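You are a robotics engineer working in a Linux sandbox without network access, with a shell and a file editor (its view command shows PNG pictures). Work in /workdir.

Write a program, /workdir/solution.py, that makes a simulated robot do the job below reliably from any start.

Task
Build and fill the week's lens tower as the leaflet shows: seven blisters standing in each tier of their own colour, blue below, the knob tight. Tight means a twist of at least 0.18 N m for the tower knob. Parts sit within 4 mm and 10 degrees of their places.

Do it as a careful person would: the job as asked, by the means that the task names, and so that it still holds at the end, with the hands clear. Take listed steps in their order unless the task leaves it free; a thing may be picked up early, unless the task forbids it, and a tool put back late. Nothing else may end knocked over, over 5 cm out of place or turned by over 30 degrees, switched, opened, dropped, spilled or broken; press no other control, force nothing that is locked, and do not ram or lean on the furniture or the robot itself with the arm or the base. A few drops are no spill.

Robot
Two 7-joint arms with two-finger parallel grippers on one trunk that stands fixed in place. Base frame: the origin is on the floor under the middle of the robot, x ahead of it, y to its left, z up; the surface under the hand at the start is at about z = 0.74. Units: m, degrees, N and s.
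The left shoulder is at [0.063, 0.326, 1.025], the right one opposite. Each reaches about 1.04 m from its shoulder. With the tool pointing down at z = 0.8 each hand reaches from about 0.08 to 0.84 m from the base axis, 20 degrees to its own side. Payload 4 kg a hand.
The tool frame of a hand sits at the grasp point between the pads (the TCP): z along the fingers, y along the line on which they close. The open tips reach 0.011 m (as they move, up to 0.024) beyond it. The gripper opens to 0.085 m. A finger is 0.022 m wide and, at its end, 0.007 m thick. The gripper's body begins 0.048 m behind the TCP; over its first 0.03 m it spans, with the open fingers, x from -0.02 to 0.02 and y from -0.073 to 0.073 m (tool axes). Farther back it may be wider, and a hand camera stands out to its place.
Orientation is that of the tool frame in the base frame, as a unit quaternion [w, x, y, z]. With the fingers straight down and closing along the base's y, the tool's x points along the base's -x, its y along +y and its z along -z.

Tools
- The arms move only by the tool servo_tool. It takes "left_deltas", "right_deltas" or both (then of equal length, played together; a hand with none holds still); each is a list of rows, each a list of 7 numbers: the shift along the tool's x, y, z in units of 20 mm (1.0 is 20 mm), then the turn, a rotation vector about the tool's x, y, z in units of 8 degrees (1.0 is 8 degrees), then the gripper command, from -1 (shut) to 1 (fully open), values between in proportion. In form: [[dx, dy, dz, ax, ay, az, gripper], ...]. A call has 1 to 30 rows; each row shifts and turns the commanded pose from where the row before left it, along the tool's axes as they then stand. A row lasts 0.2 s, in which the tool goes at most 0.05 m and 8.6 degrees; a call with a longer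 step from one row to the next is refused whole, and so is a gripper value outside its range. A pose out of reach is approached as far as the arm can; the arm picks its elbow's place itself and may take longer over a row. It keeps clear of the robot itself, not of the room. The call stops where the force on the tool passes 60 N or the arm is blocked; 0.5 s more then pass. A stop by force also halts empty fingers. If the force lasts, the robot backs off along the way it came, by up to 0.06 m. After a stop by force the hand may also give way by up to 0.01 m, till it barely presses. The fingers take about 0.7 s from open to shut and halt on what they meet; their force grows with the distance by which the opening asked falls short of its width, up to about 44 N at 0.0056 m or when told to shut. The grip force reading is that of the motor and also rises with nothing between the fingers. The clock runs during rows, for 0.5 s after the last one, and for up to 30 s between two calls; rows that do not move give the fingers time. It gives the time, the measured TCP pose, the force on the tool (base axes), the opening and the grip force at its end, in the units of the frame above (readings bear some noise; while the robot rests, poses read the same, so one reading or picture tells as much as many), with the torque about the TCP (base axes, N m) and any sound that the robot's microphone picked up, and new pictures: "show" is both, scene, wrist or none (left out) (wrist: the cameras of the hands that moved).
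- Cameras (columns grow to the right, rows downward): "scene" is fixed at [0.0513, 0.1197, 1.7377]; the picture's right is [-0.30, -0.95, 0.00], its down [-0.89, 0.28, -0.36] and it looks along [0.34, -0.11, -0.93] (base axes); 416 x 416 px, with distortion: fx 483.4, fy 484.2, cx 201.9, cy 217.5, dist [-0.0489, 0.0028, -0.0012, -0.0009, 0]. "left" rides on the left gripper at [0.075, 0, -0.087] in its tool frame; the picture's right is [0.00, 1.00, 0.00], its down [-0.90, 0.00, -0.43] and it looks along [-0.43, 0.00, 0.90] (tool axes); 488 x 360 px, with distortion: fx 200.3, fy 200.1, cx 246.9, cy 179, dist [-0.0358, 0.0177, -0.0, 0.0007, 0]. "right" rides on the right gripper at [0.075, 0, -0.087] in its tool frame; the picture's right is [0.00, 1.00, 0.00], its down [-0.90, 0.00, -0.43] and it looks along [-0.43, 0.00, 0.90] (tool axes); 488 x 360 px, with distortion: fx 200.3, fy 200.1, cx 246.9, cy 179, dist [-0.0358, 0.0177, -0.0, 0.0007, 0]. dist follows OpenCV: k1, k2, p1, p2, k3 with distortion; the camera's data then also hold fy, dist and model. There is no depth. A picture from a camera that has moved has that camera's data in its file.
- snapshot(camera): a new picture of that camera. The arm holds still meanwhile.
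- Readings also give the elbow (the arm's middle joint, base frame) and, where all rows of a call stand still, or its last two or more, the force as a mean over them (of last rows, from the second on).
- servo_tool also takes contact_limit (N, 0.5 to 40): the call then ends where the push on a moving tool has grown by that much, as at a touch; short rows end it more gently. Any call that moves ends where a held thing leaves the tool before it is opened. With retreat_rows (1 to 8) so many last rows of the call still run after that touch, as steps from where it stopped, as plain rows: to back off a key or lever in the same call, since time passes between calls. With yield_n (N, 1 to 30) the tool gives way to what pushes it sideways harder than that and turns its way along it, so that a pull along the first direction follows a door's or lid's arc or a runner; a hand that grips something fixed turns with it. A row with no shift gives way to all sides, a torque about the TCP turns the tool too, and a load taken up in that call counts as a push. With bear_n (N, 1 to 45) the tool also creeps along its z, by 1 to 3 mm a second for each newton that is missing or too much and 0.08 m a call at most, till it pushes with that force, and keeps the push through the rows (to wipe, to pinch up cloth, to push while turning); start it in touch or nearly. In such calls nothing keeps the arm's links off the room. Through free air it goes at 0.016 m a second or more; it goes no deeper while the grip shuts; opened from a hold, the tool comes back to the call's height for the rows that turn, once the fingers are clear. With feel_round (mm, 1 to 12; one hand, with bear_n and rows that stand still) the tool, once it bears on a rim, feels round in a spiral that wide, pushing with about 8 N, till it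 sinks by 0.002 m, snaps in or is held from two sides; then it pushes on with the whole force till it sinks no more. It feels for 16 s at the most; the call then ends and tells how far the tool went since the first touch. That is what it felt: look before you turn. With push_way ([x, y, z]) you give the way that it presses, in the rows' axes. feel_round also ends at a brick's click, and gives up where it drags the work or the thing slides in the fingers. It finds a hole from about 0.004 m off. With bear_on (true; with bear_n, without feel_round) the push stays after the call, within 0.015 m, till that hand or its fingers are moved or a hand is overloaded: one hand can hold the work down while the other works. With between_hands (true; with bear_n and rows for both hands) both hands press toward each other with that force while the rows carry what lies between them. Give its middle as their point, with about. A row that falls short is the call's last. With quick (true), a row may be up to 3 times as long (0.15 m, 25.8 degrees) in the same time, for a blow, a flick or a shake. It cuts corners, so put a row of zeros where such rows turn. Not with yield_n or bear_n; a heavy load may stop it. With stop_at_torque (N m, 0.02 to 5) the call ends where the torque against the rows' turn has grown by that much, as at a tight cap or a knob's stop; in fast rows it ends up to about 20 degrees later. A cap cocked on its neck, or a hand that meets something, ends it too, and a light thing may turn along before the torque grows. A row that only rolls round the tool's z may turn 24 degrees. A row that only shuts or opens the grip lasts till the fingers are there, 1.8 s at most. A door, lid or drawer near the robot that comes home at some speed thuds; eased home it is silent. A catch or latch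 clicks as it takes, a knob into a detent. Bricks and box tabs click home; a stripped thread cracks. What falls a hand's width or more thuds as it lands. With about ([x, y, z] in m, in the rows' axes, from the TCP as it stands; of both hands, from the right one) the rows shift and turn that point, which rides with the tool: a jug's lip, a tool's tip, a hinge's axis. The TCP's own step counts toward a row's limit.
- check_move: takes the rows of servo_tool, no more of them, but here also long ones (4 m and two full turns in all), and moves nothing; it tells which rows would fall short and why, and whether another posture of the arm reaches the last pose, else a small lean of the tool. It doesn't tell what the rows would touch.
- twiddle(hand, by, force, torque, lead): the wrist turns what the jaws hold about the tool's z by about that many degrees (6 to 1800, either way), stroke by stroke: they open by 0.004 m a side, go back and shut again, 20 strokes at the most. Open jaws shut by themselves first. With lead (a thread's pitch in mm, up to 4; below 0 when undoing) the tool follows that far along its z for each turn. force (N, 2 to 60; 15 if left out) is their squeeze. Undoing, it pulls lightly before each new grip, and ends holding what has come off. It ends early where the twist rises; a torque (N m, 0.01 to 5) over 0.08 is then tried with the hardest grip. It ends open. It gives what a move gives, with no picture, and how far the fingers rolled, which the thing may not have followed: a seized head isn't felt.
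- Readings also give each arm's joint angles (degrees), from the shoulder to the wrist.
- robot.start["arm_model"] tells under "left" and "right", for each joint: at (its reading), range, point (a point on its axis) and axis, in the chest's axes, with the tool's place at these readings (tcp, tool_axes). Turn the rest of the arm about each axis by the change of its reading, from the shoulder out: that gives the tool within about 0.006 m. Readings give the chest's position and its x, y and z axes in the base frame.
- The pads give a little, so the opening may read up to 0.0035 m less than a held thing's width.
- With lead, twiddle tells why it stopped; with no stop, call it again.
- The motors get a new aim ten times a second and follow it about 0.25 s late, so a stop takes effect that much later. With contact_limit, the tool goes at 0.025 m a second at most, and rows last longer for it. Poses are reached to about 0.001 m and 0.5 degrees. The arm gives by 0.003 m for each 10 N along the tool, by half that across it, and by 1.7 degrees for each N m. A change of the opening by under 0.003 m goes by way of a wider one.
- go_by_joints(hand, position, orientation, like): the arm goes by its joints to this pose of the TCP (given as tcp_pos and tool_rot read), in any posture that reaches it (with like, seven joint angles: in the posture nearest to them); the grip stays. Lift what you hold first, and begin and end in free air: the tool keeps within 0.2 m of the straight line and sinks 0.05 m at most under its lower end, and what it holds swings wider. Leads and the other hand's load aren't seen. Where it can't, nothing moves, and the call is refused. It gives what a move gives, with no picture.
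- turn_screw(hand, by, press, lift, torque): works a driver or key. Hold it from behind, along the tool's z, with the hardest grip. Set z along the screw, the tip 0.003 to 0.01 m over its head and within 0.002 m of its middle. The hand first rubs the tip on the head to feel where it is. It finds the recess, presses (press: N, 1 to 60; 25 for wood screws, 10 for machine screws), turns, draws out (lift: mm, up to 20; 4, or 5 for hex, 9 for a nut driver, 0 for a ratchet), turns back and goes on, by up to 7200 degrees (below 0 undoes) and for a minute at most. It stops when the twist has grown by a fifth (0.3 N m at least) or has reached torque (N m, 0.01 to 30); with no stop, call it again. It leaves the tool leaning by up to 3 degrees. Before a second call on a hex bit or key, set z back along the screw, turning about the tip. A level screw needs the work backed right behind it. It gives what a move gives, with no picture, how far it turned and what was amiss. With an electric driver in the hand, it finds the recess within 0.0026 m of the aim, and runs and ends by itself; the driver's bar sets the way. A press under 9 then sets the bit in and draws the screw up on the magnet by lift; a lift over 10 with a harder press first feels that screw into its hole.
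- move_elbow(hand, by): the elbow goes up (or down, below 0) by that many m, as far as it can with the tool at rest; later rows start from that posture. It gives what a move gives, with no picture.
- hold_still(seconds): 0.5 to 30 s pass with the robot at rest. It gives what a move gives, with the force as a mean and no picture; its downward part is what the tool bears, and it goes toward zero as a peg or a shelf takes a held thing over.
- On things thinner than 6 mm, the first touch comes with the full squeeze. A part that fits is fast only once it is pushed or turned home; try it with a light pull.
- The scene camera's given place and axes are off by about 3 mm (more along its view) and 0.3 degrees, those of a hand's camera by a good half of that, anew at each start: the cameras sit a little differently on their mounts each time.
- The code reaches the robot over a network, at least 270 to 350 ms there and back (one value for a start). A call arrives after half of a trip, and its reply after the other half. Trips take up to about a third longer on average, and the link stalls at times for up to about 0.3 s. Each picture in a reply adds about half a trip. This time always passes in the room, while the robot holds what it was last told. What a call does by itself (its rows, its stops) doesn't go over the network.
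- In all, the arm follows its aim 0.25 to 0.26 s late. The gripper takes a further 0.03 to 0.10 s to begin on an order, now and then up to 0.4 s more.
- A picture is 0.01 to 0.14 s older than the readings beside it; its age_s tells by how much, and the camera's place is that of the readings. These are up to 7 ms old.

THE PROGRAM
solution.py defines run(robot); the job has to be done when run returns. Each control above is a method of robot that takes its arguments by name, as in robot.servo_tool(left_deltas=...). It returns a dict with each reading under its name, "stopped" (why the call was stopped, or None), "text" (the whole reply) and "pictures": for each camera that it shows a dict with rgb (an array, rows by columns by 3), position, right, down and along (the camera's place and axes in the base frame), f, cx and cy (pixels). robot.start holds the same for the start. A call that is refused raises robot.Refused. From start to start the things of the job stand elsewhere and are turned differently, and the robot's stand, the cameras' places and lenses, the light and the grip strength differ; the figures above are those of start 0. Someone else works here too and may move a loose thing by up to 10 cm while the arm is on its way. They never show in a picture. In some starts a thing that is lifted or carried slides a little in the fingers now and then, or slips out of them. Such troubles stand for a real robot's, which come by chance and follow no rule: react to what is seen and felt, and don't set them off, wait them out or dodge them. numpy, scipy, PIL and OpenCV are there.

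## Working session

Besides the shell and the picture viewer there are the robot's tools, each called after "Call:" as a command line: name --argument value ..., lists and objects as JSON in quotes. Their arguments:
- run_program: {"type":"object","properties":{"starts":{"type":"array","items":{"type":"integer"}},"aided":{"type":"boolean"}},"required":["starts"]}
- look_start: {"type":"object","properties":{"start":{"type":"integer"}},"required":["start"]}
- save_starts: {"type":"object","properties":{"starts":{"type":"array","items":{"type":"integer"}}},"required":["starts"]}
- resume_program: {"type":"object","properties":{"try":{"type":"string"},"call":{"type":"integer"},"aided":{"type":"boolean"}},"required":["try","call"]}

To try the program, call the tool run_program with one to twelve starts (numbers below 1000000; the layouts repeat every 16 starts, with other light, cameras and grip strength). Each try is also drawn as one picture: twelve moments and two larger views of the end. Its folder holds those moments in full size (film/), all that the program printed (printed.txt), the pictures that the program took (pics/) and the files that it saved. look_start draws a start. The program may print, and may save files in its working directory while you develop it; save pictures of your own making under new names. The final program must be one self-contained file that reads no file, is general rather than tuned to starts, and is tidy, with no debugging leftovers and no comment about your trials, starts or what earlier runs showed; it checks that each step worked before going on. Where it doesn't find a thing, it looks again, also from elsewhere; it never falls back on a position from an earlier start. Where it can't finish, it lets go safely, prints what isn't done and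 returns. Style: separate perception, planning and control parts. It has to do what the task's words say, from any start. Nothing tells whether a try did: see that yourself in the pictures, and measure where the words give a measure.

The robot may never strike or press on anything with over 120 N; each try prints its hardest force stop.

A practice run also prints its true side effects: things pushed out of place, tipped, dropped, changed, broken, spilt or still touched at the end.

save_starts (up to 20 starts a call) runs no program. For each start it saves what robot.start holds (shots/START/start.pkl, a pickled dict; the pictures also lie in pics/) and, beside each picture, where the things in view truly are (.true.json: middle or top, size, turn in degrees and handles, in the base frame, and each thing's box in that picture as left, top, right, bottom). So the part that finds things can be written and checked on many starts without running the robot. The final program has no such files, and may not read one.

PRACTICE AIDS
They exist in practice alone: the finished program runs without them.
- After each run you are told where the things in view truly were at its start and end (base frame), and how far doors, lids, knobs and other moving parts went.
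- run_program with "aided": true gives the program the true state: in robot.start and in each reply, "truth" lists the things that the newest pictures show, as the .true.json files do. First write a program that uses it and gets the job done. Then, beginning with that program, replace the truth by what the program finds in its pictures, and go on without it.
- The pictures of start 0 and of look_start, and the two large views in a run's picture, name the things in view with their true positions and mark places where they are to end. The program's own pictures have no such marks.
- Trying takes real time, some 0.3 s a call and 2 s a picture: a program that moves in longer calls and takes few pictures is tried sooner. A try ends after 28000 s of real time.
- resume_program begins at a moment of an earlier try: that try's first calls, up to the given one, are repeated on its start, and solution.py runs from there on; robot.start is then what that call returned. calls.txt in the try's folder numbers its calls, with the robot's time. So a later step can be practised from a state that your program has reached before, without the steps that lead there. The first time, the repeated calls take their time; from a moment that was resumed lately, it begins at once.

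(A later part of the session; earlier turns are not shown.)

```bash
cd /workdir; sed -n 1,420p src/g_job.py
```

```text
# ======================================================================================
# The job: looking
# ======================================================================================

MOST_SEARCHES = 80
SEARCH_PLACES = np.array(list(product((0.33, 0.52, 0.68), (-0.6, -0.36, -0.12, 0.12, 0.36, 0.6), [MAT_TOP])))


class Scout:
    """Moves the cameras about, and keeps the scene up to date with what they show."""

    def __init__(self, arms, scene):
        self.arms, self.scene, self.searches = arms, scene, 0

    def arm_at(self, position):
        return self.arms.make_way_for(self.arms.ranked(position)[0])

    def take_stock(self):
        scene, views = self.scene, []
        for arm in self.arms.both:
            arm.go_home()
            for x in (0.30, 0.50):
                self.arms.travel(arm, [look_pose((x, arm.side * 0.2, 1.12), 0, 0)])
                views.append(arm.look())
            self.arms.travel(arm, [arm.rest_pose()])
        scene.stack += self.round_parts('foot', FOOT, 'dark', 1, views)
        leaflet = find_leaflet(views, scene.foot.pose)
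        if leaflet is not None:
            scene.fixtures.append(Part('leaflet', LEAFLET, 'white', leaflet))
        for colour in ('purple', 'blue'):
            scene.loose += self.round_parts(colour + ' tier', TIER, colour, 1, views)
        for tier in list(scene.loose):
            arm = self.arm_at(place(tier.pose))
            views += self.calibrate(arm, tier, [view for view in views if view.mount is arm.mount])
            self.count_blisters(arm, tier, [view for view in views if view.mount is arm.mount])
        for kind in (('lid', LID, 'white', 1), ('spacer', SPACER, 'white', 2), ('knob', KNOB, 'dark', 1)):
            scene.loose += self.round_parts(*kind, views)
        scene.mat_points = [corner for part in scene.parts() for corner in part.solids()[0].corners()
                            if part.shape is not LEAFLET and tilt(part.pose) < 1 and part.pose[2, 3] > MAT_TOP - MM]
        for part in scene.parts(): note('stock', part.name, brief(part.pose)) if part.shape not in (RACK, BLISTER) else None  #D

    def round_parts(self, name, shape, colour, count, views):
        """Finds parts in the views, and looks from elsewhere for those that they do not show."""
        places, parts, latest = sorted(SEARCH_PLACES, key=lambda spot: abs(abs(spot[1]) - 0.3)), [], views
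        while True:
            frames = find_round(shape, colour, latest, self.scene.parts() + parts, count - len(parts))
            parts += [Part(name, shape, colour, frame) for frame in frames]
            if len(parts) == count:
                return parts
            if not places:
                raise Trouble(f'no {name} is in sight')
            spot = places.pop(0)
            latest = [self.arms.look_at(self.arm_at(spot), spot, 0.33)]
            views += latest

    def count_blisters(self, arm, tier, views):
        """Notes the blisters of a tier's colour; those not in sight are left to be sought later."""
        name, racks = tier.colour + ' blister', place(tier.pose) - (0.15, 0, 0)
        for offset in ((0, 0, 0), (0.04, 0.05, 0), (-0.04, -0.05, 0), None):
            frames = find_blisters(tier.colour, views, self.scene.parts())
            if frames:
                racks = np.mean([place(frame) for frame in frames], 0)
            if len(frames) == DAYS or offset is None:
                break
            views.append(self.arms.look_at(arm, racks + offset, 0.23))
        links = [pose((place(a) + place(b)) / 2, a[:3, :3]) for a, b in combinations(frames, 2)
                 if apart(a, b) < 1.2 * RACK_PITCH]
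        self.scene.fixtures += [Part('rack', RACK, 'wood', frame) for frame in frames + links]
        for number in range(DAYS):
            part = Part(name, BLISTER, tier.colour, frames[number] if number < len(frames) else pose(racks))
            part.located = number < len(frames)
            self.scene.loose.append(part)

    def calibrate(self, arm, tier, overview=()):
        """Learns how the camera sits from views of a tier from all round; gives those views."""
        built_in, foot, views = tier in self.scene.stack, self.scene.foot, []
        arm.asked_opening = WIDE_OPEN
        for yaw, distance, lean in [(30, 0.27, 0), (110, 0.19, 0), (200, 0.27, -12), (290, 0.19, 0)] * 3:
            deck, yaws = place(tier.pose) + UP * TIER.deck, arm.side * (yaw + np.array([0, -20, 20]))
            self.arms.travel(arm, self.arms.view_poses(arm, deck, distance, 12, yaws, (lean, lean + 15))[:8])
            view, solids = arm.look(), FOOT.masks(foot.pose) if built_in else foot.solids()
            guess = search_shape(TIER, [tier.pose], [view], 6 * MM, solids=solids)[0][1]
            if fit_shape(TIER, guess, [view], (4 * MM, 4 * MM, 3 * MM, 2, 2, 3), solids).share < 0.6:
                views = []
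                self.find_tower(arm) if built_in else self.find_again(tier)
                self.arms.make_way_for(arm)
                continue
            views.append(view)
            if len(views) == 4:
                # The foot stands on the mat, and so tells whether a loose tier does too.
                if not built_in and fit_mount(FOOT, foot.pose, [*overview, *views]) is not None:
                    tier.pose = fit_resting(TIER, tier.pose, views, solids).pose
                frame = fit_mount(TIER, tier.pose, views, solids)
                note('mount', arm.name, arm.mount.error[:3] * 1e3, np.degrees(arm.mount.error[3:]), frame is not None and brief(frame))  #D
                if frame is not None:
                    if built_in:
                        self.note_tower(tier, frame)
                    tier.pose = tier.pose if built_in else frame
                    return views
                views = []
        raise Trouble(f'the views of the {tier.name} do not agree')

    def tower_mark(self):
        """The topmost wide part of the tower."""
        return [part for part in self.scene.stack if part.shape in (FOOT, TIER, LID)][-1]

    def note_tower(self, mark, frame):
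        self.scene.move_tower(frame)
        mark.pose = upright(place(mark.pose), heading(frame))

    def fit_tower(self, arm, view, mark, span=6 * MM):
        """Fits a wide part of the tower within `span` of where it was."""
        solids = self.scene.solids(without=mark) + FOOT.masks(self.scene.foot.pose) * (mark.shape is TIER)
        if arm.load:
            solids += arm.load.shape.solids(view.tool @ arm.hold)
        shape, open_slots = mark.appearance(), mark.shape is TIER and len(mark.filled) < DAYS
        yaws = [0] if not open_slots else (0, -3, 3) if span < 0.01 else range(-24, 25, 6)
        guess = search_shape(shape, [mark.pose @ turn('z', yaw) for yaw in yaws], [view], span, 1.5 * MM, solids)[0][1]
        doubt = (4 * MM, 4 * MM, 1e-5, 1e-3, 1e-3, 2 if open_slots else 1e-3)
        fit = fit_shape(shape, guess, [view], doubt, solids, (4, 2, 1.5))
        note('tower', mark.name, 'share %.2f n %d' % (fit.share, fit.count), 'moved', (place(fit.pose) - place(mark.pose))[:2] * 1e3, '%.1f' % wrap(heading(fit.pose) - heading(mark.pose)), 'load' * bool(arm.load))  #D
        return fit

    def measure_tower(self, arm, view):
        """Measures the tower near where it was, and tells whether the view shows it there."""
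        mark = self.tower_mark()
        fit = self.fit_tower(arm, view, mark)
        if fit.share < 0.62 or fit.count < 30:
            return False
        self.note_tower(mark, fit.pose)
        return True

    def tower_moved(self, arm, view):
        """Whether a view past the part in the hand shows that the foot has left its place."""
        fit = self.fit_tower(arm, view, self.scene.foot)
        return fit.count > 12 and (fit.share < 0.5 or apart(fit.pose, self.scene.foot.pose) > 4.5 * MM)

    def find_tower(self, arm):
        """Looks down on the tower, and follows it if it was moved."""
        mark, foot = self.tower_mark(), self.scene.foot
        for extra in (0, 0.06, 0.13):
            view = self.arms.look_at(arm, mark.middle(), 3.8 * mark.shape.radius + extra, 3)
            earlier = mark.pose
            if not self.measure_tower(arm, view):
                self.note_tower(mark, self.fit_tower(arm, view, mark, 0.11).pose)
                if not self.measure_tower(arm, view):
                    self.note_tower(mark, earlier)
                    continue
            if mark is foot:
                foot.pose = foot.pose @ turn('z', foot_heading([view], foot.pose))
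            elif apart(mark.pose, earlier) > 0.01:
                foot.pose = foot.pose @ turn('z', heading(mark.pose) - heading(earlier))
            return
        raise Trouble('the tower is out of sight')

    def find_again(self, part):
        """Seeks a part that is not where it should be: round its last place first, then all over."""
        part.located, last, views = False, part.middle(), []
        aside = spokes(4)[self.searches // len(SEARCH_PLACES) % 4] * 0.04 * (self.searches > len(SEARCH_PLACES))
        places = [*(SEARCH_PLACES + aside), place(self.scene.next_seat())]
        places = [last, last, *sorted(places, key=lambda spot: np.linalg.norm(spot - last))]
        for _ in range(len(places)):
            spot, self.searches = places.pop(0), self.searches + 1
            if self.searches > MOST_SEARCHES:
                break
            on_tower = np.hypot(*(spot - place(self.scene.foot.pose))[:2]) < TIER.radius
            spot = np.r_[spot[:2], min(spot[2], self.scene.next_seat()[2, 3]) if on_tower else MAT_TOP + 0.015]
            views = self.arms.look_around(self.arm_at(spot), spot, views)
            found = self.identify(part, views, spot) if len(views) > 1 else None
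            note('find again', part.name, spot * 1e3, len(views), found and (brief(found[0]), found[1]))  #D
            if found:
                part.pose, part.resting = found
                if np.hypot(*(part.middle() - spot)[:2]) < (0.12 if part.resting else 0.06):
                    part.located = True
                    return
                places.insert(0, part.middle())
        raise Trouble(f'the {part.name} is nowhere to be seen')

    def identify(self, part, views, spot):
        """Gives the pose of a part in views of a spot, and whether it rests as it should; or None."""
        others, top = self.scene.parts(without=part), self.scene.stack[-1]
        found = find_lost(part.shape, part.colour, views, others, spot)
        if not found and part.shape is BLISTER and top.shape is TIER and apart(top.pose, pose(spot)) < 0.09:
            frame = blister_on_tier(top, views, others)
            return None if frame is None else (frame, False)
        return found


# ======================================================================================
# The job: picking up and putting down
# ======================================================================================

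class Handler:
    """Takes parts up, wherever and however they lie, and brings them into a grip that serves."""

    def __init__(self, arms, scene, scout):
        self.arms, self.scene, self.scout = arms, scene, scout

    def fetch(self, arm, part, grips):
        """Takes a part in a grip of rank 0; one that lies badly is put down better on the way."""
        for _ in range(8):
            just_seen = not (part.located and part.resting)
            if just_seen:
                self.scout.find_again(part)
            options = self.rank_grips(arm, part, grips)
            if not options:
                print(f'there is no room to grip the {part.name}')
                self.draw_clear(self.scout.arm_at(part.middle()), part, grips)
                continue
            helper = self.arms.make_way_for(options[0][0])
            if self.pick_up(helper, part, [grip for other, grip in options if other is helper][:8], just_seen):
                if helper is arm and arm.grip.rank == 0:
                    return
                self.put_down(helper, grips, arm)
        raise Trouble(f'the {part.name} could not be picked up')

    def rank_grips(self, arm, part, grips):
        """The grips for which there is room, each with an arm to take it; the best first."""
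        solids, options = [*self.scene.solids(without=part), floor_under(part)], []
        for grip in grips:
            tool = part.pose @ grip.pose
            from_above = tool[2, 2] < -0.35 and (abs(tool[2, 1]) < 0.8 or grip.tips)
            room = grip.room(part.pose, solids) if from_above else 0
            if room > 1.5 * MM:
                missed = sum(soft(np.abs(other - tool)[:3, :3].max(), 0.8, 0) for other in part.missed_grips
                             if apart(other, tool) < 0.02)
                cost = 1.2 * grip.rank + abs(tool[2, 1]) + min(grip.lean(), 90) / 60 + 3 * soft(room, 8 * MM, 0)
                for helper in self.arms.both:
                    effort = helper.effort(tool) * (1 if grip.rank else 0.7) + 2.5 * (helper is not arm)
                    options.append((cost + missed + effort, (helper, grip)))
        return cheapest_first(options)

    def pick_up(self, arm, part, grips, just_seen):
        """Tries the first of the grips that is in reach, and tells whether the part is held."""
        views = []
        if part.resting and part.shape is not BLISTER:
            views.append(self.arms.look_at(arm, place(part.pose) + UP * part.shape.height))
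        arm.asked_opening = grips[0].opening
        above = 0.04 if part.shape is BLISTER else 0.05
        waits = [pose(grip.retreat(part.pose) * above) @ part.pose @ grip.pose for grip in grips]
        grip = grips[self.arms.travel(arm, waits, [part.pose @ grip.pose for grip in grips])]
        frame = self.refit(part, [*views, arm.look()]) if part.resting else None
        if frame is None and not just_seen:
            part.located = False
            return False
        spin = pose()
        if frame is not None:
            spun, part.pose = wrap(heading(frame) - heading(part.pose)), frame
            if part.shape is not BLISTER:
                spin = turn('z', -spun)
            elif abs(spun) > 30:
                return False
        target, out = part.pose @ spin @ grip.pose, grip.retreat(part.pose @ spin)
        note('grip', part.name, arm.name, 'rank', grip.rank, 'w %.0f lean %.0f' % (grip.width * 1e3, grip.lean()), brief(target))  #D
        arm.asked_opening = grip.opening
        arm.move(pose(out * (above - 5 * MM)) @ target)
        if arm.move(target, 4 * MM if part.resting else 2.5 * MM, contact_limit=4):
            note('touched', (place(arm.tool) - place(target)) * 1e3, arm.force)  #D
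            if np.linalg.norm(place(arm.tool) - place(target)) > 4 * MM:
                return self.back_off(arm, part, out)
            arm.move(pose(out * 1.5 * MM) @ arm.tool)
        else:
            arm.settle(target, 0.7 * MM)
        arm.set_opening(0)
        error = place(inverse(arm.tool) @ target)
        note('closed %.1f' % (arm.opening * 1e3), arm.force, error * 1e3)  #D
        if not max(grip.width - 4.5 * MM, grip.width / 2) < arm.opening < grip.width + (12 if grip.tips else 2.5) * MM:
            arm.set_opening(grip.opening)
            return self.back_off(arm, part, out)
        arm.load, arm.grip, arm.hold = part, grip, shift(error[0], 0, error[2]) @ inverse(spin @ grip.held)
        part.located = False
        self.lift(arm)
        return True

    def refit(self, part, views):
        if part.shape is BLISTER:
            return refit_blister(part.pose, views[-1])
        found = recognise_at(part.shape, place(part.pose), views, self.scene.solids(without=part))
        return found[1].pose if found and min(found[1].shares) > 0.45 else None

    def back_off(self, arm, part, out):
        part.missed_grips.append(arm.tool)
        arm.move(pose(out * 0.05) @ arm.tool)
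        part.located = False
        return False

    def draw_clear(self, arm, part, grips):
        """Rests the shut fingers on a part, and slides it to where it has more room."""
        solids, points = self.scene.solids(without=part), hand_points(0)
        way = way_out(part, grips, solids)
        rooms = [(clearance([pose(way * share + UP * 4 * MM) @ tool for share in (0, 0.5, 1)], points, solids), tool)
                 for tool in pressing_poses(part)]
        tools = cheapest_first((arm.effort(tool) + (180 - tilt(tool)) / 60 + 3 * soft(room, 8 * MM, 0), tool)
                               for room, tool in rooms if room > 2 * MM)[:8]
        arm.asked_opening = 0
        tool = tools[self.arms.travel(arm, [shift(z=0.045) @ tool for tool in tools], tools)]
        arm.move(shift(z=0.012) @ tool)
        part.located = False
        if arm.move(shift(z=-6 * MM) @ tool, 2 * MM, contact_limit=3):
            arm.follow([arm.tool] * 3 + between(arm.tool, arm.yaw, pose(way) @ arm.tool, arm.yaw, 6 * MM), bear_n=4)
            part.pose = pose(way) @ part.pose
        note('drawn', way * 1e3, brief(tool), brief(arm.tool), arm.force, part.middle() * 1e3)  #D
        arm.rise(arm.tool[2, 3] + 0.05)

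    def lift(self, arm):
        """Raises the part in the hand over the racks, and off the post if it is on it."""
        frame, foot = arm.tool @ arm.hold, self.scene.foot.pose
        lowest = carry(frame, skin_points(arm.load.shape))[:, 2].min()
        on_post = arm.load.shape is not BLISTER and apart(frame, foot) < 0.02
        clear = foot[2, 3] + FOOT.stud_top + 0.02 if on_post else max(RACK_FLOOR + 0.062, min(lowest + 0.03, 0.9))
        arm.rise(arm.tool[2, 3] + clear - lowest, 0.012)

    def put_down(self, arm, grips, next_arm):
        """Sets the part in the hand on a free spot, as upright as the grip allows, and well turned."""
        part, grip = arm.load, arm.grip
        frames = self.rank_places(arm, grips, next_arm)
        tools = [frame @ inverse(arm.hold) for frame in frames]
        number = self.arms.travel(arm, [shift(z=0.03) @ tool for tool in tools], tools)
        arm.move(shift(z=0.015) @ tools[number])
        stopped = arm.move(shift(z=-(12 if grip.tips else 3) * MM) @ tools[number], 1.5 * MM, contact_limit=2.5)
        note('put down', part.name, grip.rank < 2, brief(frames[number]), bool(stopped), (place(arm.tool) - place(tools[number])) * 1e3, arm.force)  #D
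        arm.let_go(grip.opening - grip.width)
        part.pose, part.located, part.resting = frames[number], True, grip.rank < 2
        part.put_down_at.append(part.pose)
        arm.move(pose(grip.retreat(part.pose) * 0.05) @ arm.tool, 0.012)

    def rank_places(self, arm, grips, next_arm):
        """Poses on free spots for the part in the hand; first those from which it is taken best."""
        part, shape, grip = arm.load, arm.load.shape, arm.grip
        centred = grip.laid @ shift(z=-shape.height / 2)
        centred = shift(z=MAT_TOP - carry(centred, skin_points(shape))[:, 2].min()) @ centred
        solids, points = [*self.scene.solids(), floor_at(MAT_TOP)], hand_points(grip.opening)
        better = [other for other in grips if other.rank == (grip.rank >= 2) and not grip.tips]

        def cost(frame):
            onward = [(strain(frame @ other.pose, next_arm.side), other) for other in better
                      if (frame @ other.pose)[2, 2] < -0.6 and abs((frame @ other.pose)[2, 1]) < 0.3]
            onward = [strain(frame @ other.pose, next_arm.side) + 3 * soft(other.room(frame, solids), 8 * MM, 0)
                      for other in cheapest_first(onward)[:3]]
            repeats = sum(apart(frame, earlier) < 0.06 and (inverse(earlier) @ frame)[:3, :3].trace() > 2.2
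                          for earlier in part.put_down_at)
            return arm.effort(frame @ inverse(arm.hold)) + min(onward, default=0) + 2 * repeats

        options = []
        for number, spot in enumerate(self.scene.free_spots(size_of(shape), place(arm.tool))):
            frames = [upright((*spot, 0), yaw) @ centred for yaw in range(0, 360, 30)]
            costs = [(cost(frame) + 0.012 * number, frame) for frame in frames
                     if clearance([frame @ inverse(arm.hold)], points[points[:, 2] < 0], solids) > 6 * MM]
            options += sorted(costs, key=lambda option: option[0])[:4]
        return cheapest_first(options)

    def free_hands(self, grips):
        """After a step went wrong: puts down what a hand still holds, and raises the hands."""
        for arm in self.arms.both:
            try:
                if arm.load:
                    self.lift(arm)
                    self.put_down(arm, grips, arm)
            except Slipped:
                pass
            if not arm.load:
                arm.rise(min(arm.tool[2, 3] + 0.04, 1.0))


# ======================================================================================
# The job: building
# ======================================================================================

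TIGHT = 0.26
SLOT_DEPTH = TIER.deck - TIER.slot_floor
FEELING_STEPS = [(0, 0), (0, 0), (0, 1), (0, -1), (1, 0), (-1, 0), (1, 1), (-1, -1), (-1, 1), (1, -1),
                 (0, 2), (0, -2), (2, 0), (-2, 0)]


class Builder:
    """The leaflet's steps. Each is checked, and done again where it did not work."""

    def __init__(self, robot):
        self.scene = Scene()
        self.arms = Arms(robot, self.scene)
        self.scout = Scout(self.arms, self.scene)
        self.handler = Handler(self.arms, self.scene, self.scout)

    def steps(self):
        return [('finding the parts', self.scout.take_stock),
                ('the blue tier', lambda: self.stack_up('blue tier')),
                ('the blue blisters', self.fill_tier),
                ('the first spacer', lambda: self.stack_up('spacer')),
                ('the purple tier', lambda: self.stack_up('purple tier')),
                ('the purple blisters', self.fill_tier),
                ('the second spacer', lambda: self.stack_up('spacer')),
                ('the lid', lambda: self.stack_up('lid')),
                ('the knob', self.fit_knob)]

    # ---- the parts on the post ----

    def stack_up(self, name):
        part = min(self.scene.named(name), key=lambda part: min(apart(arm.tool, part.pose) for arm in self.arms.both))
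        self.scene.add_to_stack(part, self.bring_to_post(part))

    def bring_to_post(self, part):
        """Puts a round part on the post, and gives its pose as it is seen there."""
        scene = self.scene
        grips = round_grips(part.shape, scene.next_seat(), scene.foot.solids())
        for attempt in range(6):
            arm = self.arms.ranked(place(part.pose))[attempt == 4]
            try:
                if part.located and part.resting:
                    self.scout.find_tower(self.arms.make_way_for(arm))
                self.handler.fetch(arm, part, grips)
                self.thread(arm)
            except Trouble as trouble:
                print(trouble)
                self.handler.free_hands(grips)
            if not part.located and apart(part.pose, scene.foot.pose) < 0.03:
                frame = self.seen_on_post(self.arms.make_way_for(arm), part)
                if frame is not None:
                    return frame
```

```bash
cd /workdir; sed -n 420,680p src/g_job.py
```

```text
                    return frame
        raise Trouble(f'the {part.name} is not on the post')

    def thread(self, arm):
        """Lowers the part in the hand down the post, and lets go."""
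        scene, shape = self.scene, arm.load.shape
        start = scene.foot.pose[2, 3] + FOOT.stud_top - scene.next_seat()[2, 3]
        # A spacer is let go just before the fingers reach the blisters; the knob stays on its thread.
        end = {SPACER: 4.5 * MM, KNOB: 7 * MM}.get(shape, 0)

        def seat(spin, height, aside=(0, 0)):
            return shift(*aside, height) @ scene.next_seat() @ turn('z', spin) @ inverse(arm.hold)

        solids, points = scene.solids(), hand_points(arm.opening)
        spins = sorted(np.arange(0, 360, DAY_ANGLE if shape is TIER else 15),
                       key=lambda spin: arm.effort(seat(spin, end)) + strain(seat(spin, start), arm.side)
                       + 10 * soft(clearance([seat(spin, end)], points, solids), 4 * MM, -10 * MM))[:10]
        spin = spins[self.arms.travel(arm, [seat(spin, start + 0.022) for spin in spins],
                                      [seat(spin, end) for spin in spins], (place(scene.foot.pose), 0.1))]
        view = arm.look()
        self.measure_hold(arm, view)
        if self.scout.tower_moved(arm, view):
            raise Trouble('the tower is not where it was')
        arm.settle(seat(spin, start + 0.012), 0.7 * MM)
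        aside, twist, taper = np.zeros(2), 0, start - (FOOT.stud_top - FOOT.post_top) - 3 * MM
        for number, step in enumerate(FEELING_STEPS[2:] + FEELING_STEPS[2:10]):
            arm.move(seat(spin + twist, end - (shape is not SPACER) * 2 * MM, aside), 3 * MM, contact_limit=6)
            offset = place(arm.tool) - place(seat(spin + twist, 0))
            note('lower', arm.load.name, offset * 1e3, 'F', arm.force, twist)  #D
            if offset[2] < end + {LID: 5 * MM, KNOB: 2 * MM}.get(shape, 7 * MM):
                arm.let_go(0.01)
                arm.rise(seat(spin, start + 0.035 - shape.height)[2, 3])
                return
            # On the post, the hand goes on from where the post pushes it; on its top, it feels round.
            aside = offset[:2] + arm.force[:2] * 0.3 * MM if offset[2] < taper else np.array(step) * 2 * MM
            twist = (0, 0, 4, -4)[number % 4] * (shape is TIER and offset[2] > taper - 0.012)
            arm.rise(arm.tool[2, 3] + 3 * MM * (offset[2] >= taper))
            arm.move(seat(spin + twist, offset[2] + 3 * MM, aside))
        raise Trouble(f'the {arm.load.name} does not go down the post')

    def measure_hold(self, arm, view):
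        """Measures how the part sits in the hand; a small one is corrected only if it has slid."""
        shape, expected = arm.load.shape, view.tool @ arm.hold
        doubt = (2 * MM, 2 * MM, 1.5 * MM, 3, 3, 5 if shape is TIER else 1e-3)
        fits = [fit_shape(shape, shift(z=-slide) @ expected, [view], doubt) for slide in (0, 4 * MM, 8 * MM)]
        fit = max(fits, key=lambda fit: fit.share + 0.1 * (fit is fits[0]))
        change = step_of(inverse(expected) @ fit.pose)
        note('hold', arm.load.name, np.round([f.share for f in fits], 2), change[:3] * 1e3, np.degrees(change[3:]))  #D
        if fit.share > 0.6 and (shape in (TIER, LID) or np.linalg.norm(change[:3]) > 2.5 * MM):
            arm.hold = inverse(view.tool) @ fit.pose

    def seen_on_post(self, arm, part):
        """The pose of a part that is seen, aslant, to sit on top of the stack; or None."""
        scene, shape = self.scene, part.appearance()
        highest = {KNOB: 11 * MM, SPACER: 6 * MM}.get(part.shape, 4 * MM)
        arm.asked_opening = WIDE_OPEN
        for distance, lean in ((0.17, 20), (0.22, 28), (0.19, 10)):
            view = self.arms.look_at(arm, place(scene.next_seat()) + UP * shape.height, distance, 12, (lean, lean + 10))
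            if shape.radius < 0.03:
                self.scout.measure_tower(arm, view)
            seat = scene.next_seat()
            solids = [] if shape is KNOB else [*scene.solids(), *FOOT.masks(scene.foot.pose)]
            fit = fit_on_post(shape, shift(z=(highest - 4 * MM) / 2) @ seat, view, solids)
            rise = fit.pose[2, 3] - seat[2, 3]
            note('on post', part.name, 'share %.2f n %d' % (fit.share, fit.count), (place(fit.pose) - place(seat)) * 1e3, '%.1f' % wrap(heading(fit.pose) - heading(seat), DAY_ANGLE))  #D
            if fit.share > 0.5 and -5 * MM < rise < highest:
                return upright((*fit.pose[:2, 3], seat[2, 3] + rise * (shape is KNOB)), heading(fit.pose))
        return None

    # ---- the blisters ----

    def fill_tier(self):
        scene, tier = self.scene, self.scene.stack[-1]
        lowest_tier = len(scene.stack) == 2
        if lowest_tier:
            for arm in sorted(self.arms.both, key=lambda arm: -apart(arm.tool, tier.pose)):
                self.scout.calibrate(self.arms.make_way_for(arm), tier)
        grips = blister_grips(8 if lowest_tier else 0)
        arm, failures = None, 0
        while len(tier.filled) < DAYS:
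            day, part = len(tier.filled), scene.named(tier.colour + ' blister')[0]
            try:
                arm = arm or self.look_into_slot(tier, day, part, grips[0])[0]
                self.handler.fetch(arm, part, grips)
                self.insert(arm, tier, day)
            except Trouble as trouble:
                print(trouble)
                self.handler.free_hands(grips)
                if not isinstance(trouble, Slipped):
                    scene.loose.append(scene.loose.pop(scene.loose.index(part)))
            arm = None
            if not part.located and apart(part.pose, tier.pose @ TIER.seat(day)) < 0.03:
                arm = self.confirm_blister(tier, day, part, grips[0])
            failures += arm is None
            if failures > 12:
                raise Trouble(f'{DAYS - len(tier.filled)} {tier.colour} blisters are not in the tier')

    def look_into_slot(self, tier, day, part, grip):
        """Measures the tower from over a slot, with an arm that can fill it; gives arm and view."""
        def seat(height):
            return shift(z=height) @ tier.pose @ TIER.seat(day) @ grip.pose

        for arm in self.arms.ranked(place(part.pose), [seat(0.03)]):
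            self.arms.make_way_for(arm).asked_opening = 0.04
            try:
                for sure in (False, True):
                    self.arms.travel(arm, [seat(SLOT_DEPTH + 0.045)], [seat(0)])
                    view = arm.look()
                    if self.scout.measure_tower(arm, view) or sure:
                        return arm, view
                    self.scout.find_tower(arm)
            except Trouble as trouble:
                print(trouble)
        raise Trouble(f'a slot of the {tier.name} is out of reach')

    def confirm_blister(self, tier, day, part, grip):
        """Looks for a blister in its slot from over the next one; if it is there, gives the arm."""
        following = next((other for other in self.scene.named(part.name) if other is not part), None)
        tier.filled.append(day)
        arm, view = self.look_into_slot(tier, day + 1, following or tier, grip)
        contrasts = [label_contrast(view, tier.pose @ TIER.seat(other), tier.colour) for other in (day, day + 1)]
        note('label', day, np.round(contrasts, 2).tolist())  #D
        if contrasts[0] < 0.45:
            tier.filled.pop()
            return None
        self.scene.loose.remove(part)
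        return arm

    def insert(self, arm, tier, day):
        """Brings the blister in the hand in from the side, feels it into its slot and lets go."""
        def seat(height, aside=(0, 0)):
            return tier.pose @ TIER.seat(day) @ shift(*aside, height) @ inverse(arm.hold)

        hover, deck = SLOT_DEPTH + 0.016, SLOT_DEPTH
        for sure in (False, True):
            if sure:
                self.scout.find_tower(arm)
            beside, above = seat(hover + 2 * MM, (0.055, 0)), seat(hover + 0.035)
            waits = [above] if strain(beside, arm.side) > strain(above, arm.side) + 1.5 else [beside, above]
            self.arms.travel(arm, waits, [seat(0)] * 2, (place(tier.pose), 0.095))
            if sure or not self.scout.tower_moved(arm, arm.look()):
                break
        arm.move(seat(hover), 0.015)
        for step in FEELING_STEPS:
            aside = np.array(step) * 0.9 * MM
            if not arm.move(seat(deck + 2 * MM, aside), 2.5 * MM, contact_limit=2.5):
                arm.settle(seat(deck + 2 * MM, aside), 0.4 * MM)
            stopped = arm.move(seat(0.5 * MM, aside), 1.5 * MM, contact_limit=3)
            height = arm.tool[2, 3] - seat(0)[2, 3]
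            note('insert', day, bool(stopped), place(inverse(tier.pose @ TIER.seat(day)) @ arm.tool @ arm.hold) * 1e3, 'F', arm.force)  #D
            if height < SLOT_DEPTH - 3 * MM:
                break
            deck = max(SLOT_DEPTH, height)
            arm.rise(arm.tool[2, 3] + 3 * MM)
        else:
            raise Trouble(f'the {arm.load.name} does not go into its slot')
        self.square_tier(arm, tier)
        arm.let_go(0.012)
        arm.rise(arm.tool[2, 3] + 0.025)
        if height > 2.5 * MM:
            self.press_home(arm, tier.pose @ TIER.seat(day) @ arm.grip.pose)

    def square_tier(self, arm, tier):
        """A tier has play on the post. The blister in the hand turns it back to face the day labels."""
        astray = wrap(heading(tier.pose) - heading(self.scene.foot.pose), DAY_ANGLE)
        if 3 < abs(astray) < 10:
            before = inverse(tier.pose) @ arm.tool
            arm.move(tier.pose @ turn('z', -astray) @ before, MM, contact_limit=3)
            was, now = (carry(frame, (0, 0, 0))[:2] @ (1, 1j) for frame in (before, inverse(tier.pose) @ arm.tool))
            tier.pose = tier.pose @ turn('z', 0.8 * np.angle(now / was, deg=True))
            note('square', '%.1f by %.1f' % (astray, np.angle(now / was, deg=True)), arm.force)  #D

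    def press_home(self, arm, gripping):
        """Pushes a blister to the floor of its slot with the shut fingers."""
        touching = shift(z=BLISTER.height - BLISTER.rail_height - 4 * MM) @ gripping
        arm.asked_opening = 0
        arm.move(shift(z=0.02) @ touching)
        arm.move(shift(z=-MM) @ touching, 1.5 * MM, contact_limit=4)
        note('pressed', (place(arm.tool) - place(touching)) * 1e3, arm.force)  #D
        arm.rise(arm.tool[2, 3] + 0.02)

    # ---- the knob ----

    def fit_knob(self):
        knob, = self.scene.named('knob')
        for _ in range(4):
            knob.pose = self.bring_to_post(knob)
            try:
                if self.tighten(knob):
                    return self.scene.add_to_stack(knob, knob.pose)
            except Trouble as trouble:
                print(trouble)
        raise Trouble('the knob is not tight')

    def tighten(self, knob):
        """Screws the knob down. True when the twist is reached with the knob down on the lid."""
        seat = self.scene.next_seat()
        arm = self.arms.make_way_for(min(self.arms.both, key=lambda arm: strain(
            seat @ turn('z', arm.side * 120) @ pinch(0, 0, 0), arm.side)))
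        grip = pinch(2 * KNOB.radius, 4 * MM, 0)
        for _ in range(4):
            arm.asked_opening = 2 * KNOB.radius + 0.014
            tools = sorted((upright(place(knob.pose), yaw) @ grip for yaw in range(0, 360, 30)), key=arm.effort)
            self.arms.travel(arm, [shift(z=0.04) @ tool for tool in tools], tools)
            fit = fit_on_post(KNOB, knob.pose, arm.look(), [])
            note('knob', '%.2f' % fit.share, brief(fit.pose))  #D
            centre, height, tight = fit.pose[:2, 3], knob.pose[2, 3], False
            for _ in range(6):
                target = upright((*centre, height), heading(arm.tool)) @ grip
                if arm.move(target, 4 * MM, contact_limit=4):
                    break
                arm.settle(target, 0.5 * MM)
                rolled, tight = arm.twist(720, TIGHT)
                note('twist', rolled, tight, brief(arm.tool))  #D
                height = max(seat[2, 3], height - KNOB.pitch * rolled / 360)
                if tight and rolled < 30:
                    break
            else:
                tight = False
            arm.rise(arm.tool[2, 3] + 0.05)
            arm.go_home()
            frame = self.seen_on_post(arm, knob)
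            if frame is None:
                return False
            knob.pose = frame
            if tight and frame[2, 3] < seat[2, 3] + 3.5 * MM:
                return True
        return False

    def finish(self):
        """Puts down whatever is still held, and takes the hands away."""
        try:
            self.handler.free_hands([])
            for arm in self.arms.both:
                if apart(arm.tool, arm.rest_pose()) > 0.02:
                    self.arms.travel(arm, [arm.rest_pose()])
        except Trouble as trouble:
            print(trouble)


def run(robot):
    builder = Builder(robot)
    steps = builder.steps()
    try:
        while steps:
            steps[0][1]()
            steps.pop(0)
    except (Trouble, robot.Refused) as trouble:
        print(f'Stopped: {trouble}. Not done: {", ".join(name for name, _ in steps)}.')
    builder.finish()
    if not steps:
        print('The tower is built and filled, and the knob is tight.')
```

```bash
cd /workdir; cat src/d_stray.py; cat dev/deck2.py
```

```text
# ======================================================================================
# Perception: finding a part that has fallen, however it lies
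# ======================================================================================

BODY, LABEL, EITHER = range(3)


def covered(view, solids, margin=2):
    """1 in the pixels on which the solids stand."""
    mask = np.zeros(view.rgb.shape[:2], np.uint8)
    for solid in solids:
        points = solid.corners()
        if view.depth(points).min() < 0.02:
            points = np.vstack([points, solid.skin(0.01)[0]])
        points = points[view.depth(points) >= 0.02]
        if len(points):
            cv2.fillConvexPoly(mask, cv2.convexHull(np.round(view.project(points)).astype(np.int32)), 1)
    return cv2.dilate(mask, np.ones((2 * margin + 1,) * 2, np.uint8)).astype(np.float32)


def higher_than(tier, parts):
    """The solids that reach higher than a tier's deck."""
    return [solid for part in parts for solid in part.solids()
            if solid.corners()[:, 2].max() > tier.pose[2, 3] + TIER.deck + MM]


class Evidence:
    """How far each pixel of a view speaks for the body or the label of a missing part.

    With `tier`, labels count on that tier's deck too, though the grey foot lies behind it.
    """

    def __init__(self, view, shape, colour, others, tier=None):
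        def mask(parts, margin):
            return covered(view, [solid for part in parts for solid in part.solids()], margin)

        label = view.colours['label']
        known_grey = mask([other for other in others if other.shape not in (TIER, RACK)], 2)
        if tier:
            on_deck = covered(view, tier.solids()[:1], 0) > 0
            known_grey[on_deck] = covered(view, higher_than(tier, others))[on_deck]
        if colour == 'white':
            body, known_body = cv2.morphologyEx(label, cv2.MORPH_OPEN, np.ones((5, 5))), known_grey
        else:
            body = view.colours['grey' if colour == 'dark' else colour]
            known_body = mask([other for other in others if other.colour == colour or other.shape is LEAFLET], 3)
        if shape in (KNOB, SPACER):
            large_surfaces = cv2.dilate(cv2.erode(body, np.ones((45, 45))), np.ones((61, 61)))
            known_body = np.maximum(known_body, large_surfaces)
        new_body, new_label = body * (1 - known_body), label * (1 - known_grey) * (colour in TIER_TINTS)
        for_body, for_label = new_body - 0.6 * (1 - body), new_label - 0.15 * (1 - label) - 0.6 * body
        self.view = view
        self.sharp = np.dstack([for_body, for_label, np.maximum(for_body, for_label)]) * view.open_sight[..., None]
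        self.blurred = cv2.GaussianBlur(self.sharp, (0, 0), 2)
        beside_body = np.maximum(cv2.dilate(new_body, np.ones((15, 15))), known_body)
        self.hint = np.maximum(np.maximum(for_body, for_label * beside_body), 0) * view.open_sight


def surface(shape):
    """Points on a part's outside, their normals times their areas, and what each looks like."""
    solids = shape.solids(pose())
    spacing = 3.5 * MM if size_of(shape) < 0.04 else 9 * MM
    points, normals = (np.vstack(field) for field in zip(*(solid.skin(spacing) for solid in solids)))
    outside = np.all([solid.distance(points + unit(normals) * 0.1 * MM) > 0 for solid in solids], 0)
    points, normals = points[outside], normals[outside]
    kinds = np.full(len(points), BODY)
    if isinstance(shape, Blister):
        front = normals[:, 1] < 0
        kinds[front & (np.abs(points[:, 0]) < 7 * MM)] = EITHER
        kinds[front & (points[:, 2] < shape.rail_height)] = LABEL
    return points - UP * shape.height / 2, normals, kinds


def size_of(shape):
    return shape.height / 2 if isinstance(shape, Blister) else shape.radius


def support_for(skin, middles, evidence, sharp=True):
    """For each pose of a part's middle: the evidence on its silhouettes, and their area."""
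    points, normals, kinds = skin
    axes = middles[:, :3, :3].astype(np.float32)
    placed = points.astype(np.float32) @ axes.transpose(0, 2, 1) + middles[:, None, :3, 3].astype(np.float32)
    total, area = np.zeros(len(middles)), np.zeros(len(middles))
    for item in evidence:
        sight = np.einsum('nij,ni->nj', axes, unit(item.view.eye - middles[:, :3, 3]))
        weight = np.maximum(sight @ normals.T, 0)
        facing = np.nonzero(weight)
        pixels = np.zeros((*weight.shape, 2), np.float32)
        pixels[facing] = item.view.project(placed[facing])
        values = item.view.at(pixels, item.sharp if sharp else item.blurred)[:, np.arange(len(kinds)), kinds]
        total += (weight * values).sum(1)
        area += weight.sum(1)
    sunk = np.maximum(TABLE_TOP - placed[..., 2].min(1), 0)
    on_its_head = soft(-middles[:, 2, 2], 0.7, 0.9) * (kinds != BODY).any()
    return total - area * (sunk / 0.02 + 0.3 * on_its_head), area


def likely_spots(shape, evidence, others, near, span, most=3):
    """The points near a place, just over some support, at which the views show something unexplained."""
    size = size_of(shape)
    steps = np.arange(-span, span, size / 5)
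    grid = np.array(list(product(near[0] + steps, near[1] + steps, np.arange(MAT_TOP, 0.93, size / 4))))
    votes, counts = np.zeros(len(grid)), np.zeros(len(grid))
    for item in evidence:
        view = item.view
        blur = 0.4 * size * view.focal[0] / np.linalg.norm(view.eye - (*near[:2], MAT_TOP))
        pixels = view.project(grid).reshape(len(steps), -1, 2)
        seen = view.at(pixels, view.open_sight).ravel()
        votes += seen * np.sqrt(view.at(pixels, cv2.GaussianBlur(item.hint, (0, 0), blur)).ravel())
        counts += seen
    votes /= np.maximum(counts, min(len(evidence), 2.5))
    grid, votes = grid[votes > 0.2], votes[votes > 0.2]
    gap = grid[:, 2] - TABLE_TOP - 4 * MM
    for other in others:
        for solid in other.solids():
            distance = solid.distance(grid)
            gap = np.minimum(gap, np.where((distance > 0) & (other.shape is LEAFLET), 1, distance))
    votes *= (gap > 0) * soft(gap, size + 0.016, size + 6 * MM)
    spots = []
    while len(spots) < most and votes.max(initial=0) > 0.22:
        spots.append(grid[votes.argmax()])
        votes[np.linalg.norm(grid - spots[-1], axis=1) < 1.3 * size] = 0
    return spots


def dome_contrast(middle, views):
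    """Above 0 where the back of a blister is rougher at its dome than at its top, as it should be."""
    patch = np.array(list(product(np.arange(-10, 11), [-1.6], np.arange(6, 20)))) * MM
    contrast = 0.0
    for view in views:
        facing = max(unit(view.eye - place(middle)) @ middle[:3, 1] - 0.3, 0)
        dome, top = (np.log(view.at(view.project(carry(middle, patch * (1, 1, end)))[None]) @ LIGHT + 0.05).std()
                     for end in (-1, 1))
        contrast += facing * (dome - top) / (dome + top + 1e-6)
    return contrast


def climb(skin, middles, evidence, size, random, first_stage=0):
    """Improves each pose by trial, in ever smaller steps, and drops the worse ones on the way."""
    for keep, reach, sharp in ((48, 1.0, False), (24, 0.6, False), (12, 0.35, True), (6, 0.15, True))[first_stage:]:
        middles = middles[:keep]
        for _ in range(3):
            steps = random.normal(size=(len(middles), 1200 // keep, 6)) * reach * np.repeat([0.13 * size, 0.17], 3)
            steps[:, 0] = 0
            tries = (middles[:, None] @ nudges(steps.reshape(-1, 6)).reshape(*steps.shape[:2], 4, 4))
            scores = support_for(skin, tries.reshape(-1, 4, 4), evidence, sharp)[0].reshape(steps.shape[:2])
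            middles = tries[np.arange(len(tries)), scores.argmax(1)][np.argsort(-scores.max(1))]
    return middles[0]


def rough_pose(shape, evidence, spot):
    """The pose near a spot whose silhouettes cover most of the evidence."""
    skin, size, random = surface(shape), size_of(shape), np.random.default_rng(0)
    middles = np.tile(np.eye(4), (5000, 1, 1))
    middles[:, :3, :3] = Rotation.from_quat(random.normal(size=(len(middles), 4))).as_matrix()
    middles[:, :3, 3] = spot + random.normal(size=(len(middles), 3)) * size / 4
    scores = support_for(skin, middles, evidence, sharp=False)[0]
    best = climb(skin, middles[np.argsort(-scores)], evidence, size, random)
    if shape is BLISTER and best[2, 2] < 0.7 and dome_contrast(best, [item.view for item in evidence]) < -0.2:
        best = climb(skin, (best @ turn('y', 180))[None], evidence, size, random, 2)
    return best @ shift(z=-shape.height / 2)


def agreement(shape, frame, evidence):
    """From -0.6 to 1: how well the colours on a part's silhouettes suit it."""
    (total,), (area,) = support_for(surface(shape), (frame @ shift(z=shape.height / 2))[None], evidence)
    return total / area


def turned_about_middle(frame, shape, rotation):
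    middle = pose(carry(frame, UP * shape.height / 2))
    return middle @ rotation @ inverse(middle) @ frame


def squared_up(frame, shape, within):
    """The pose turned about its middle so that its steepest axis is plumb, if it nearly is."""
    axis = frame[:3, np.abs(frame[2, :3]).argmax()]
    axis = axis * np.sign(axis[2])
    if axis[2] < np.cos(np.radians(within)):
        return frame
    swing = unit(np.cross(axis, UP)) * np.arccos(min(axis[2], 1))
    return turned_about_middle(frame, shape, nudge(np.r_[0, 0, 0, swing]))


def standing_blister(spot, views, solids, racks):
    """The fit of a blister that stands near a spot: in or on a rack, or on the mat or the table."""
    to_rack = min([apart(rack.pose, pose(spot)) for rack in racks], default=0.016)
    levels = [RACK_FLOOR, RACK_TOP] * bool(to_rack < 0.02) + [MAT_TOP, TABLE_TOP] * bool(to_rack > 0.012)
    guesses = [upright((*spot[:2], level), yaw) for level, yaw in product(levels, range(0, 360, 15))]
    guesses = [guess for _, guess in search_shape(SUNK_BLISTER, guesses, views, 9 * MM, solids=solids)[:3]]
    return max((fit_level(SUNK_BLISTER, guess, views, solids) for guess in guesses), key=lambda fit: fit.share)


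def fallen_blister(spot, evidence, views, solids, racks):
    """Gives the pose of a blister at a spot, and whether it stands upright; or None."""
    standing = standing_blister(spot, views, solids, racks)
    note('standing? %.2f %.2f' % (standing.share, agreement(BLISTER, standing.pose, evidence)), standing.count, brief(standing.pose))  #D
    stands = (standing.count > 80 and agreement(BLISTER, standing.pose, evidence) > 0.6 - 1.2 * standing.share
              and all(solid.distance(carry(standing.pose, UP * 0.02)) > 0 for solid in solids))
    if stands and standing.share > 0.75:
        return standing.pose, True
    rough = rough_pose(BLISTER, evidence, spot)
    fit = fit_shape(BLISTER, rough, views, (2.3 * MM, 2.3 * MM, 2.3 * MM, 5, 5, 5), solids, (3, 2, 1.5))
    colours = agreement(BLISTER, rough, evidence)
    note('fallen? %.2f share %.2f' % (colours, fit.share), brief(rough), brief(fit.pose))  #D
    if stands and standing.share > max(0.55, fit.share - 0.1):
        return standing.pose, True
    if colours < 0.15 or fit.share < 0.25 or colours + fit.share < 0.75:
        return None
    return squared_up(fit.pose if fit.share > 0.45 else rough, BLISTER, 5), False


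def guesses_on_tier(tier, views, others):
    """Yields a blister's shape and likeliest poses: standing on the deck, lying, and propped on the hub."""
    deck, centred = tier.pose @ shift(z=TIER.deck), shift(z=-BLISTER.height / 2)
    evidence = [Evidence(view, BLISTER, tier.colour, others, tier) for view in views]
    spots = np.vstack([spokes(round(1.6 * radius)) * radius * MM for radius in range(24, 60, 4)]) - place(centred)
    middles = deck @ np.array([upright(spot, yaw) for spot, yaw in product(spots, range(0, 360, 15))])
    scores = np.concatenate([support_for(surface(BLISTER), some, evidence, False)[0] for some in np.split(middles, 8)])
    yield BlisterOnTier(tier.colour, True), middles[np.argsort(-scores)[:12]] @ centred
    shape = BlisterOnTier(tier.colour, False)
    for seat, tipped in product((shift(0.043, 0, 0.004), shift(0.033, 0, 0.012) @ turn('y', 24)), (90, -90)):
        guesses = [deck @ turn('z', bearing) @ seat @ turn('z', yaw) @ turn('x', tipped) @ centred
                   for bearing, yaw in product(range(0, 360, 36), range(0, 360, 10))]
        results = search_shape(shape, guesses, views, 0.47 * seat[0, 3], 2 * MM, higher_than(tier, others))
        yield shape, [guess for _, guess in results[:12]]


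def blister_on_tier(tier, views, others):
    """Gives the pose of a blister that has fallen on the deck of its own tier; or None."""
    solids, share, frame = higher_than(tier, others), 0.45, None
    for shape, guesses in guesses_on_tier(tier, views, others):
        guesses = [turned_about_middle(guess, shape, turn('z', yaw)) for guess, yaw in product(guesses, (-5, 0, 5))]
        guess = search_shape(shape, guesses, views, 4 * MM, MM, solids)[0][1]
        fit = fit_shape(shape, guess, views, (2 * MM, 2 * MM, 2 * MM, 4, 4, 4), solids, (3, 2, 1.5))
        note('on tier? %.2f' % fit.share, fit.count, brief(fit.pose))  #D
        if fit.count > 120 and fit.share > share:
            share, frame = fit.share, squared_up(fit.pose, BLISTER, 5)
        if share > 0.6:
            break
    return frame


def hole_contrast(frame, views):
    """Above 0 where the views show a hole in the knob's underside, and below 0 where it is plain."""
    hole = np.vstack([spokes(8) * radius for radius in (1.5 * MM, 3 * MM)])
    face = np.vstack([spokes(16) * radius for radius in (8 * MM, 11 * MM)])
    contrast = 0.0
    for view in views:
        facing = max(unit(place(frame) - view.eye) @ frame[:3, 2] - 0.2, 0)
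        inner, outer = (view.at(view.project(carry(frame, points))[None])[0] @ LIGHT for points in (hole, face))
        contrast += facing * (1 - np.percentile(inner, 25) / max(np.median(outer), 0.01) - 0.17)
    return contrast


def fit_either_way_up(shape, frame, views, solids):
    """The better fit of a round part that fills that disc, with its top up or down."""
    fits = []
    for guess in (frame, turned_over(frame, shape)):
        if shape is TIER and guess[2, 2] > 0:
            guess = search_shape(TIER, [guess @ turn('z', yaw) for yaw in np.arange(0, DAY_ANGLE, 4)],
                                 views, 4 * MM, solids=solids)[0][1]
        doubt = (*[0.1 * shape.radius] * 3, 5, 5, 5 if shape is TIER else 1e-3)
        fits.append(fit_shape(shape, guess, views, doubt, solids, (6, 4, 2, 1.5)))
    note('either way', [('%.2f' % fit.share, fit.count, brief(fit.pose)) for fit in fits])  #D
    best = max(fits, key=lambda fit: fit.share + (1 if shape is SPACER else 0.05) * fit.pose[2, 2])
    if shape is KNOB:
        note('hole', [round(hole_contrast(f, views), 3) for f in (best.pose, turned_over(best.pose, KNOB))])  #D
        best.pose = max(best.pose, turned_over(best.pose, KNOB), key=lambda way: hole_contrast(way, views))
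    return best


def fallen_round(shape, rough, evidence, views, solids):
    """Gives the share of the edges of a round part near `rough` that fit, and its pose."""
    fit = fit_either_way_up(shape, rough, views, solids)
    note('fallen? %.2f share %.2f' % (agreement(shape, fit.pose, evidence), fit.share), brief(rough), brief(fit.pose))  #D
    plausible = fit.count >= 40 and agreement(shape, fit.pose, evidence) > max(0.8 - fit.share, 0.05)
    return fit.share * plausible, fit.pose


def find_lost(shape, colour, views, others, near):
    """Gives the pose of a part near a place, however it lies, and whether it stands as it should; or None."""
    solids = [solid for other in others if other.shape is not RACK for solid in other.solids()]
    evidence = [Evidence(view, shape, colour, others) for view in views]
    spots = likely_spots(shape, evidence, others, near, 0.13)
    if shape is BLISTER:
        racks = [other for other in others if other.shape is RACK]
        return next(filter(None, (fallen_blister(spot, evidence, views, solids, racks) for spot in spots)), None)
    share, frame = 0, None
    for rough in chain(find_round(shape, colour, views, others), (rough_pose(shape, evidence, spot) for spot in spots)):
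        share, frame = max((share, frame), fallen_round(shape, rough, evidence, views, solids), key=lambda fit: fit[0])
        if share > 0.75:
            break
    if share < 0.58:
        return None
    if tilt(frame) < 30 and frame[2, 3] < MAT_TOP + 4 * MM:
        return fit_resting(shape, frame, views, solids).pose, True
    return squared_up(frame, shape, 4), False


# development: lets blisters fall over the deck, and forces the drawing of lying ones
class _Enough(BaseException): pass
_K = {'rng': None}
def _rng(robot):
    if _K['rng'] is None: _K['rng'] = np.random.default_rng(int(abs(robot.start['left_tcp_pos'][0]) * 1e4 + robot.start['left_joint angles'][0] * 10) % 99991 + 7)
    return _K['rng']
_steps = Builder.steps
def _far(self):
    r = _K['rng']; part = self.scene.named('knob')[0] if r.random() < 0.5 else self.scene.named('spacer')[0]
    arm = self.arms.both[int(r.random() < 0.6)]; foot = place(self.scene.foot.pose)
    grips = round_grips(part.shape, self.scene.foot.pose @ shift(z=0.14), self.scene.foot.solids())
    self.handler.fetch(self.arms.make_way_for(arm), part, grips); was = part.pose
    at = (foot[0] + r.uniform(-0.08, 0.15), foot[1] + (r.uniform(0.32, 0.36) if arm.side > 0 else -r.uniform(0.5, 0.6)), 0.80)
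    self.arms.travel(arm, sorted([upright(at, y) @ inverse(arm.hold) for y in range(0, 360, 60)], key=arm.effort))
    note('DROP far', part.name, brief(arm.tool @ arm.hold)); arm.let_go(0.01); arm.rise(0.9); part.pose = was
    try:
        self.handler.fetch(arm, part, grips); self.handler.put_down(arm, grips, arm); print('far part is back')
    except Trouble as t: print(t)
def _steps2(self):
    robot = self.arms.both[0].robot; r = _rng(robot); s = _steps(self); _K['from'] = int(r.integers(2, 6))
    if np.allclose(robot.start['left_tcp_pos'], [0.4317, 0.1584, 1.0803], atol=3e-4):
        _K['from'] = 9; _K['plain'] = True; _CAP[:] = [1400, 3600]; return s
    far = [('far', lambda: _far(self))] if r.random() < 0.45 else []
    return [s[0], *far, s[1], s[2]] if r.random() < 0.6 else [s[0], *far, s[1], s[3], s[4], s[5]]
Builder.steps = _steps2
_insert = Builder.insert
def _insert2(self, arm, tier, day):
    r = _K['rng']; part = arm.load
    if day < _K['from'] or getattr(part, 'dropped', 0) >= 1: return _insert(self, arm, tier, day)
    part.dropped = getattr(part, 'dropped', 0) + 1
    T = [tier.pose @ turn('z', -r.uniform(0, 60 if day < 5 else 15)) @ TIER.seat(day) @ shift(r.uniform(-2, 10) * MM, 0, SLOT_DEPTH + r.uniform(20, 60) * MM)
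         @ turn('z', r.uniform(-30, 30)) @ turn('x', r.uniform(-14, 14)) @ inverse(arm.hold) for _ in range(8)]
    T = [t for t in T if clearance([t], arm.points(), self.scene.solids()) > 0.006]
    self.arms.travel(arm, T, None, (place(tier.pose), 0.095))
    note('DROP over deck', day, brief(arm.tool @ arm.hold))
    arm.let_go(0.008)
    raise Slipped('test drop')
Builder.insert = _insert2
_fa = Scout.find_again
def _fa2(self, part):
    if part.shape is BLISTER and DECK_DATA and getattr(part, 'dropped', 0):
        tier = self.scene.stack[-1]; spot = np.r_[part.middle()[:2], tier.pose[2, 3] + 0.034]; arm = self.arm_at(spot)
        v = self.arms.look_around(arm, spot); f = self.identify(part, v, spot)
        note('find again', part.name, spot * 1e3, len(v), f and (brief(f[0]), f[1]))
        if f is None or (apart(f[0], tier.pose) < 0.07 and f[0][2, 3] > tier.pose[2, 3]):
            v = self.arms.look_around(arm, spot, v); f = self.identify(part, v, spot)
            note('find again', part.name, spot * 1e3, len(v), f and (brief(f[0]), f[1]))
            for yaw in range(0, 360, 60):
                try: self.arms.travel(arm, self.arms.view_poses(arm, spot, 0.21, 18, (yaw, yaw + 20), (32,))[:2])
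                except Trouble: continue
                arm.look(); note('LOW', yaw)
            if f is None: raise _Enough()
        part.pose, part.resting, part.located = f[0], f[1], True
        return
    return _fa(self, part)
Scout.find_again = _fa2
_run2 = _run
def _run(robot):
    try: _run2(robot)
    except _Enough: print('enough')
DECK_DATA = False; _CAP[:] = [900, 2400]
```

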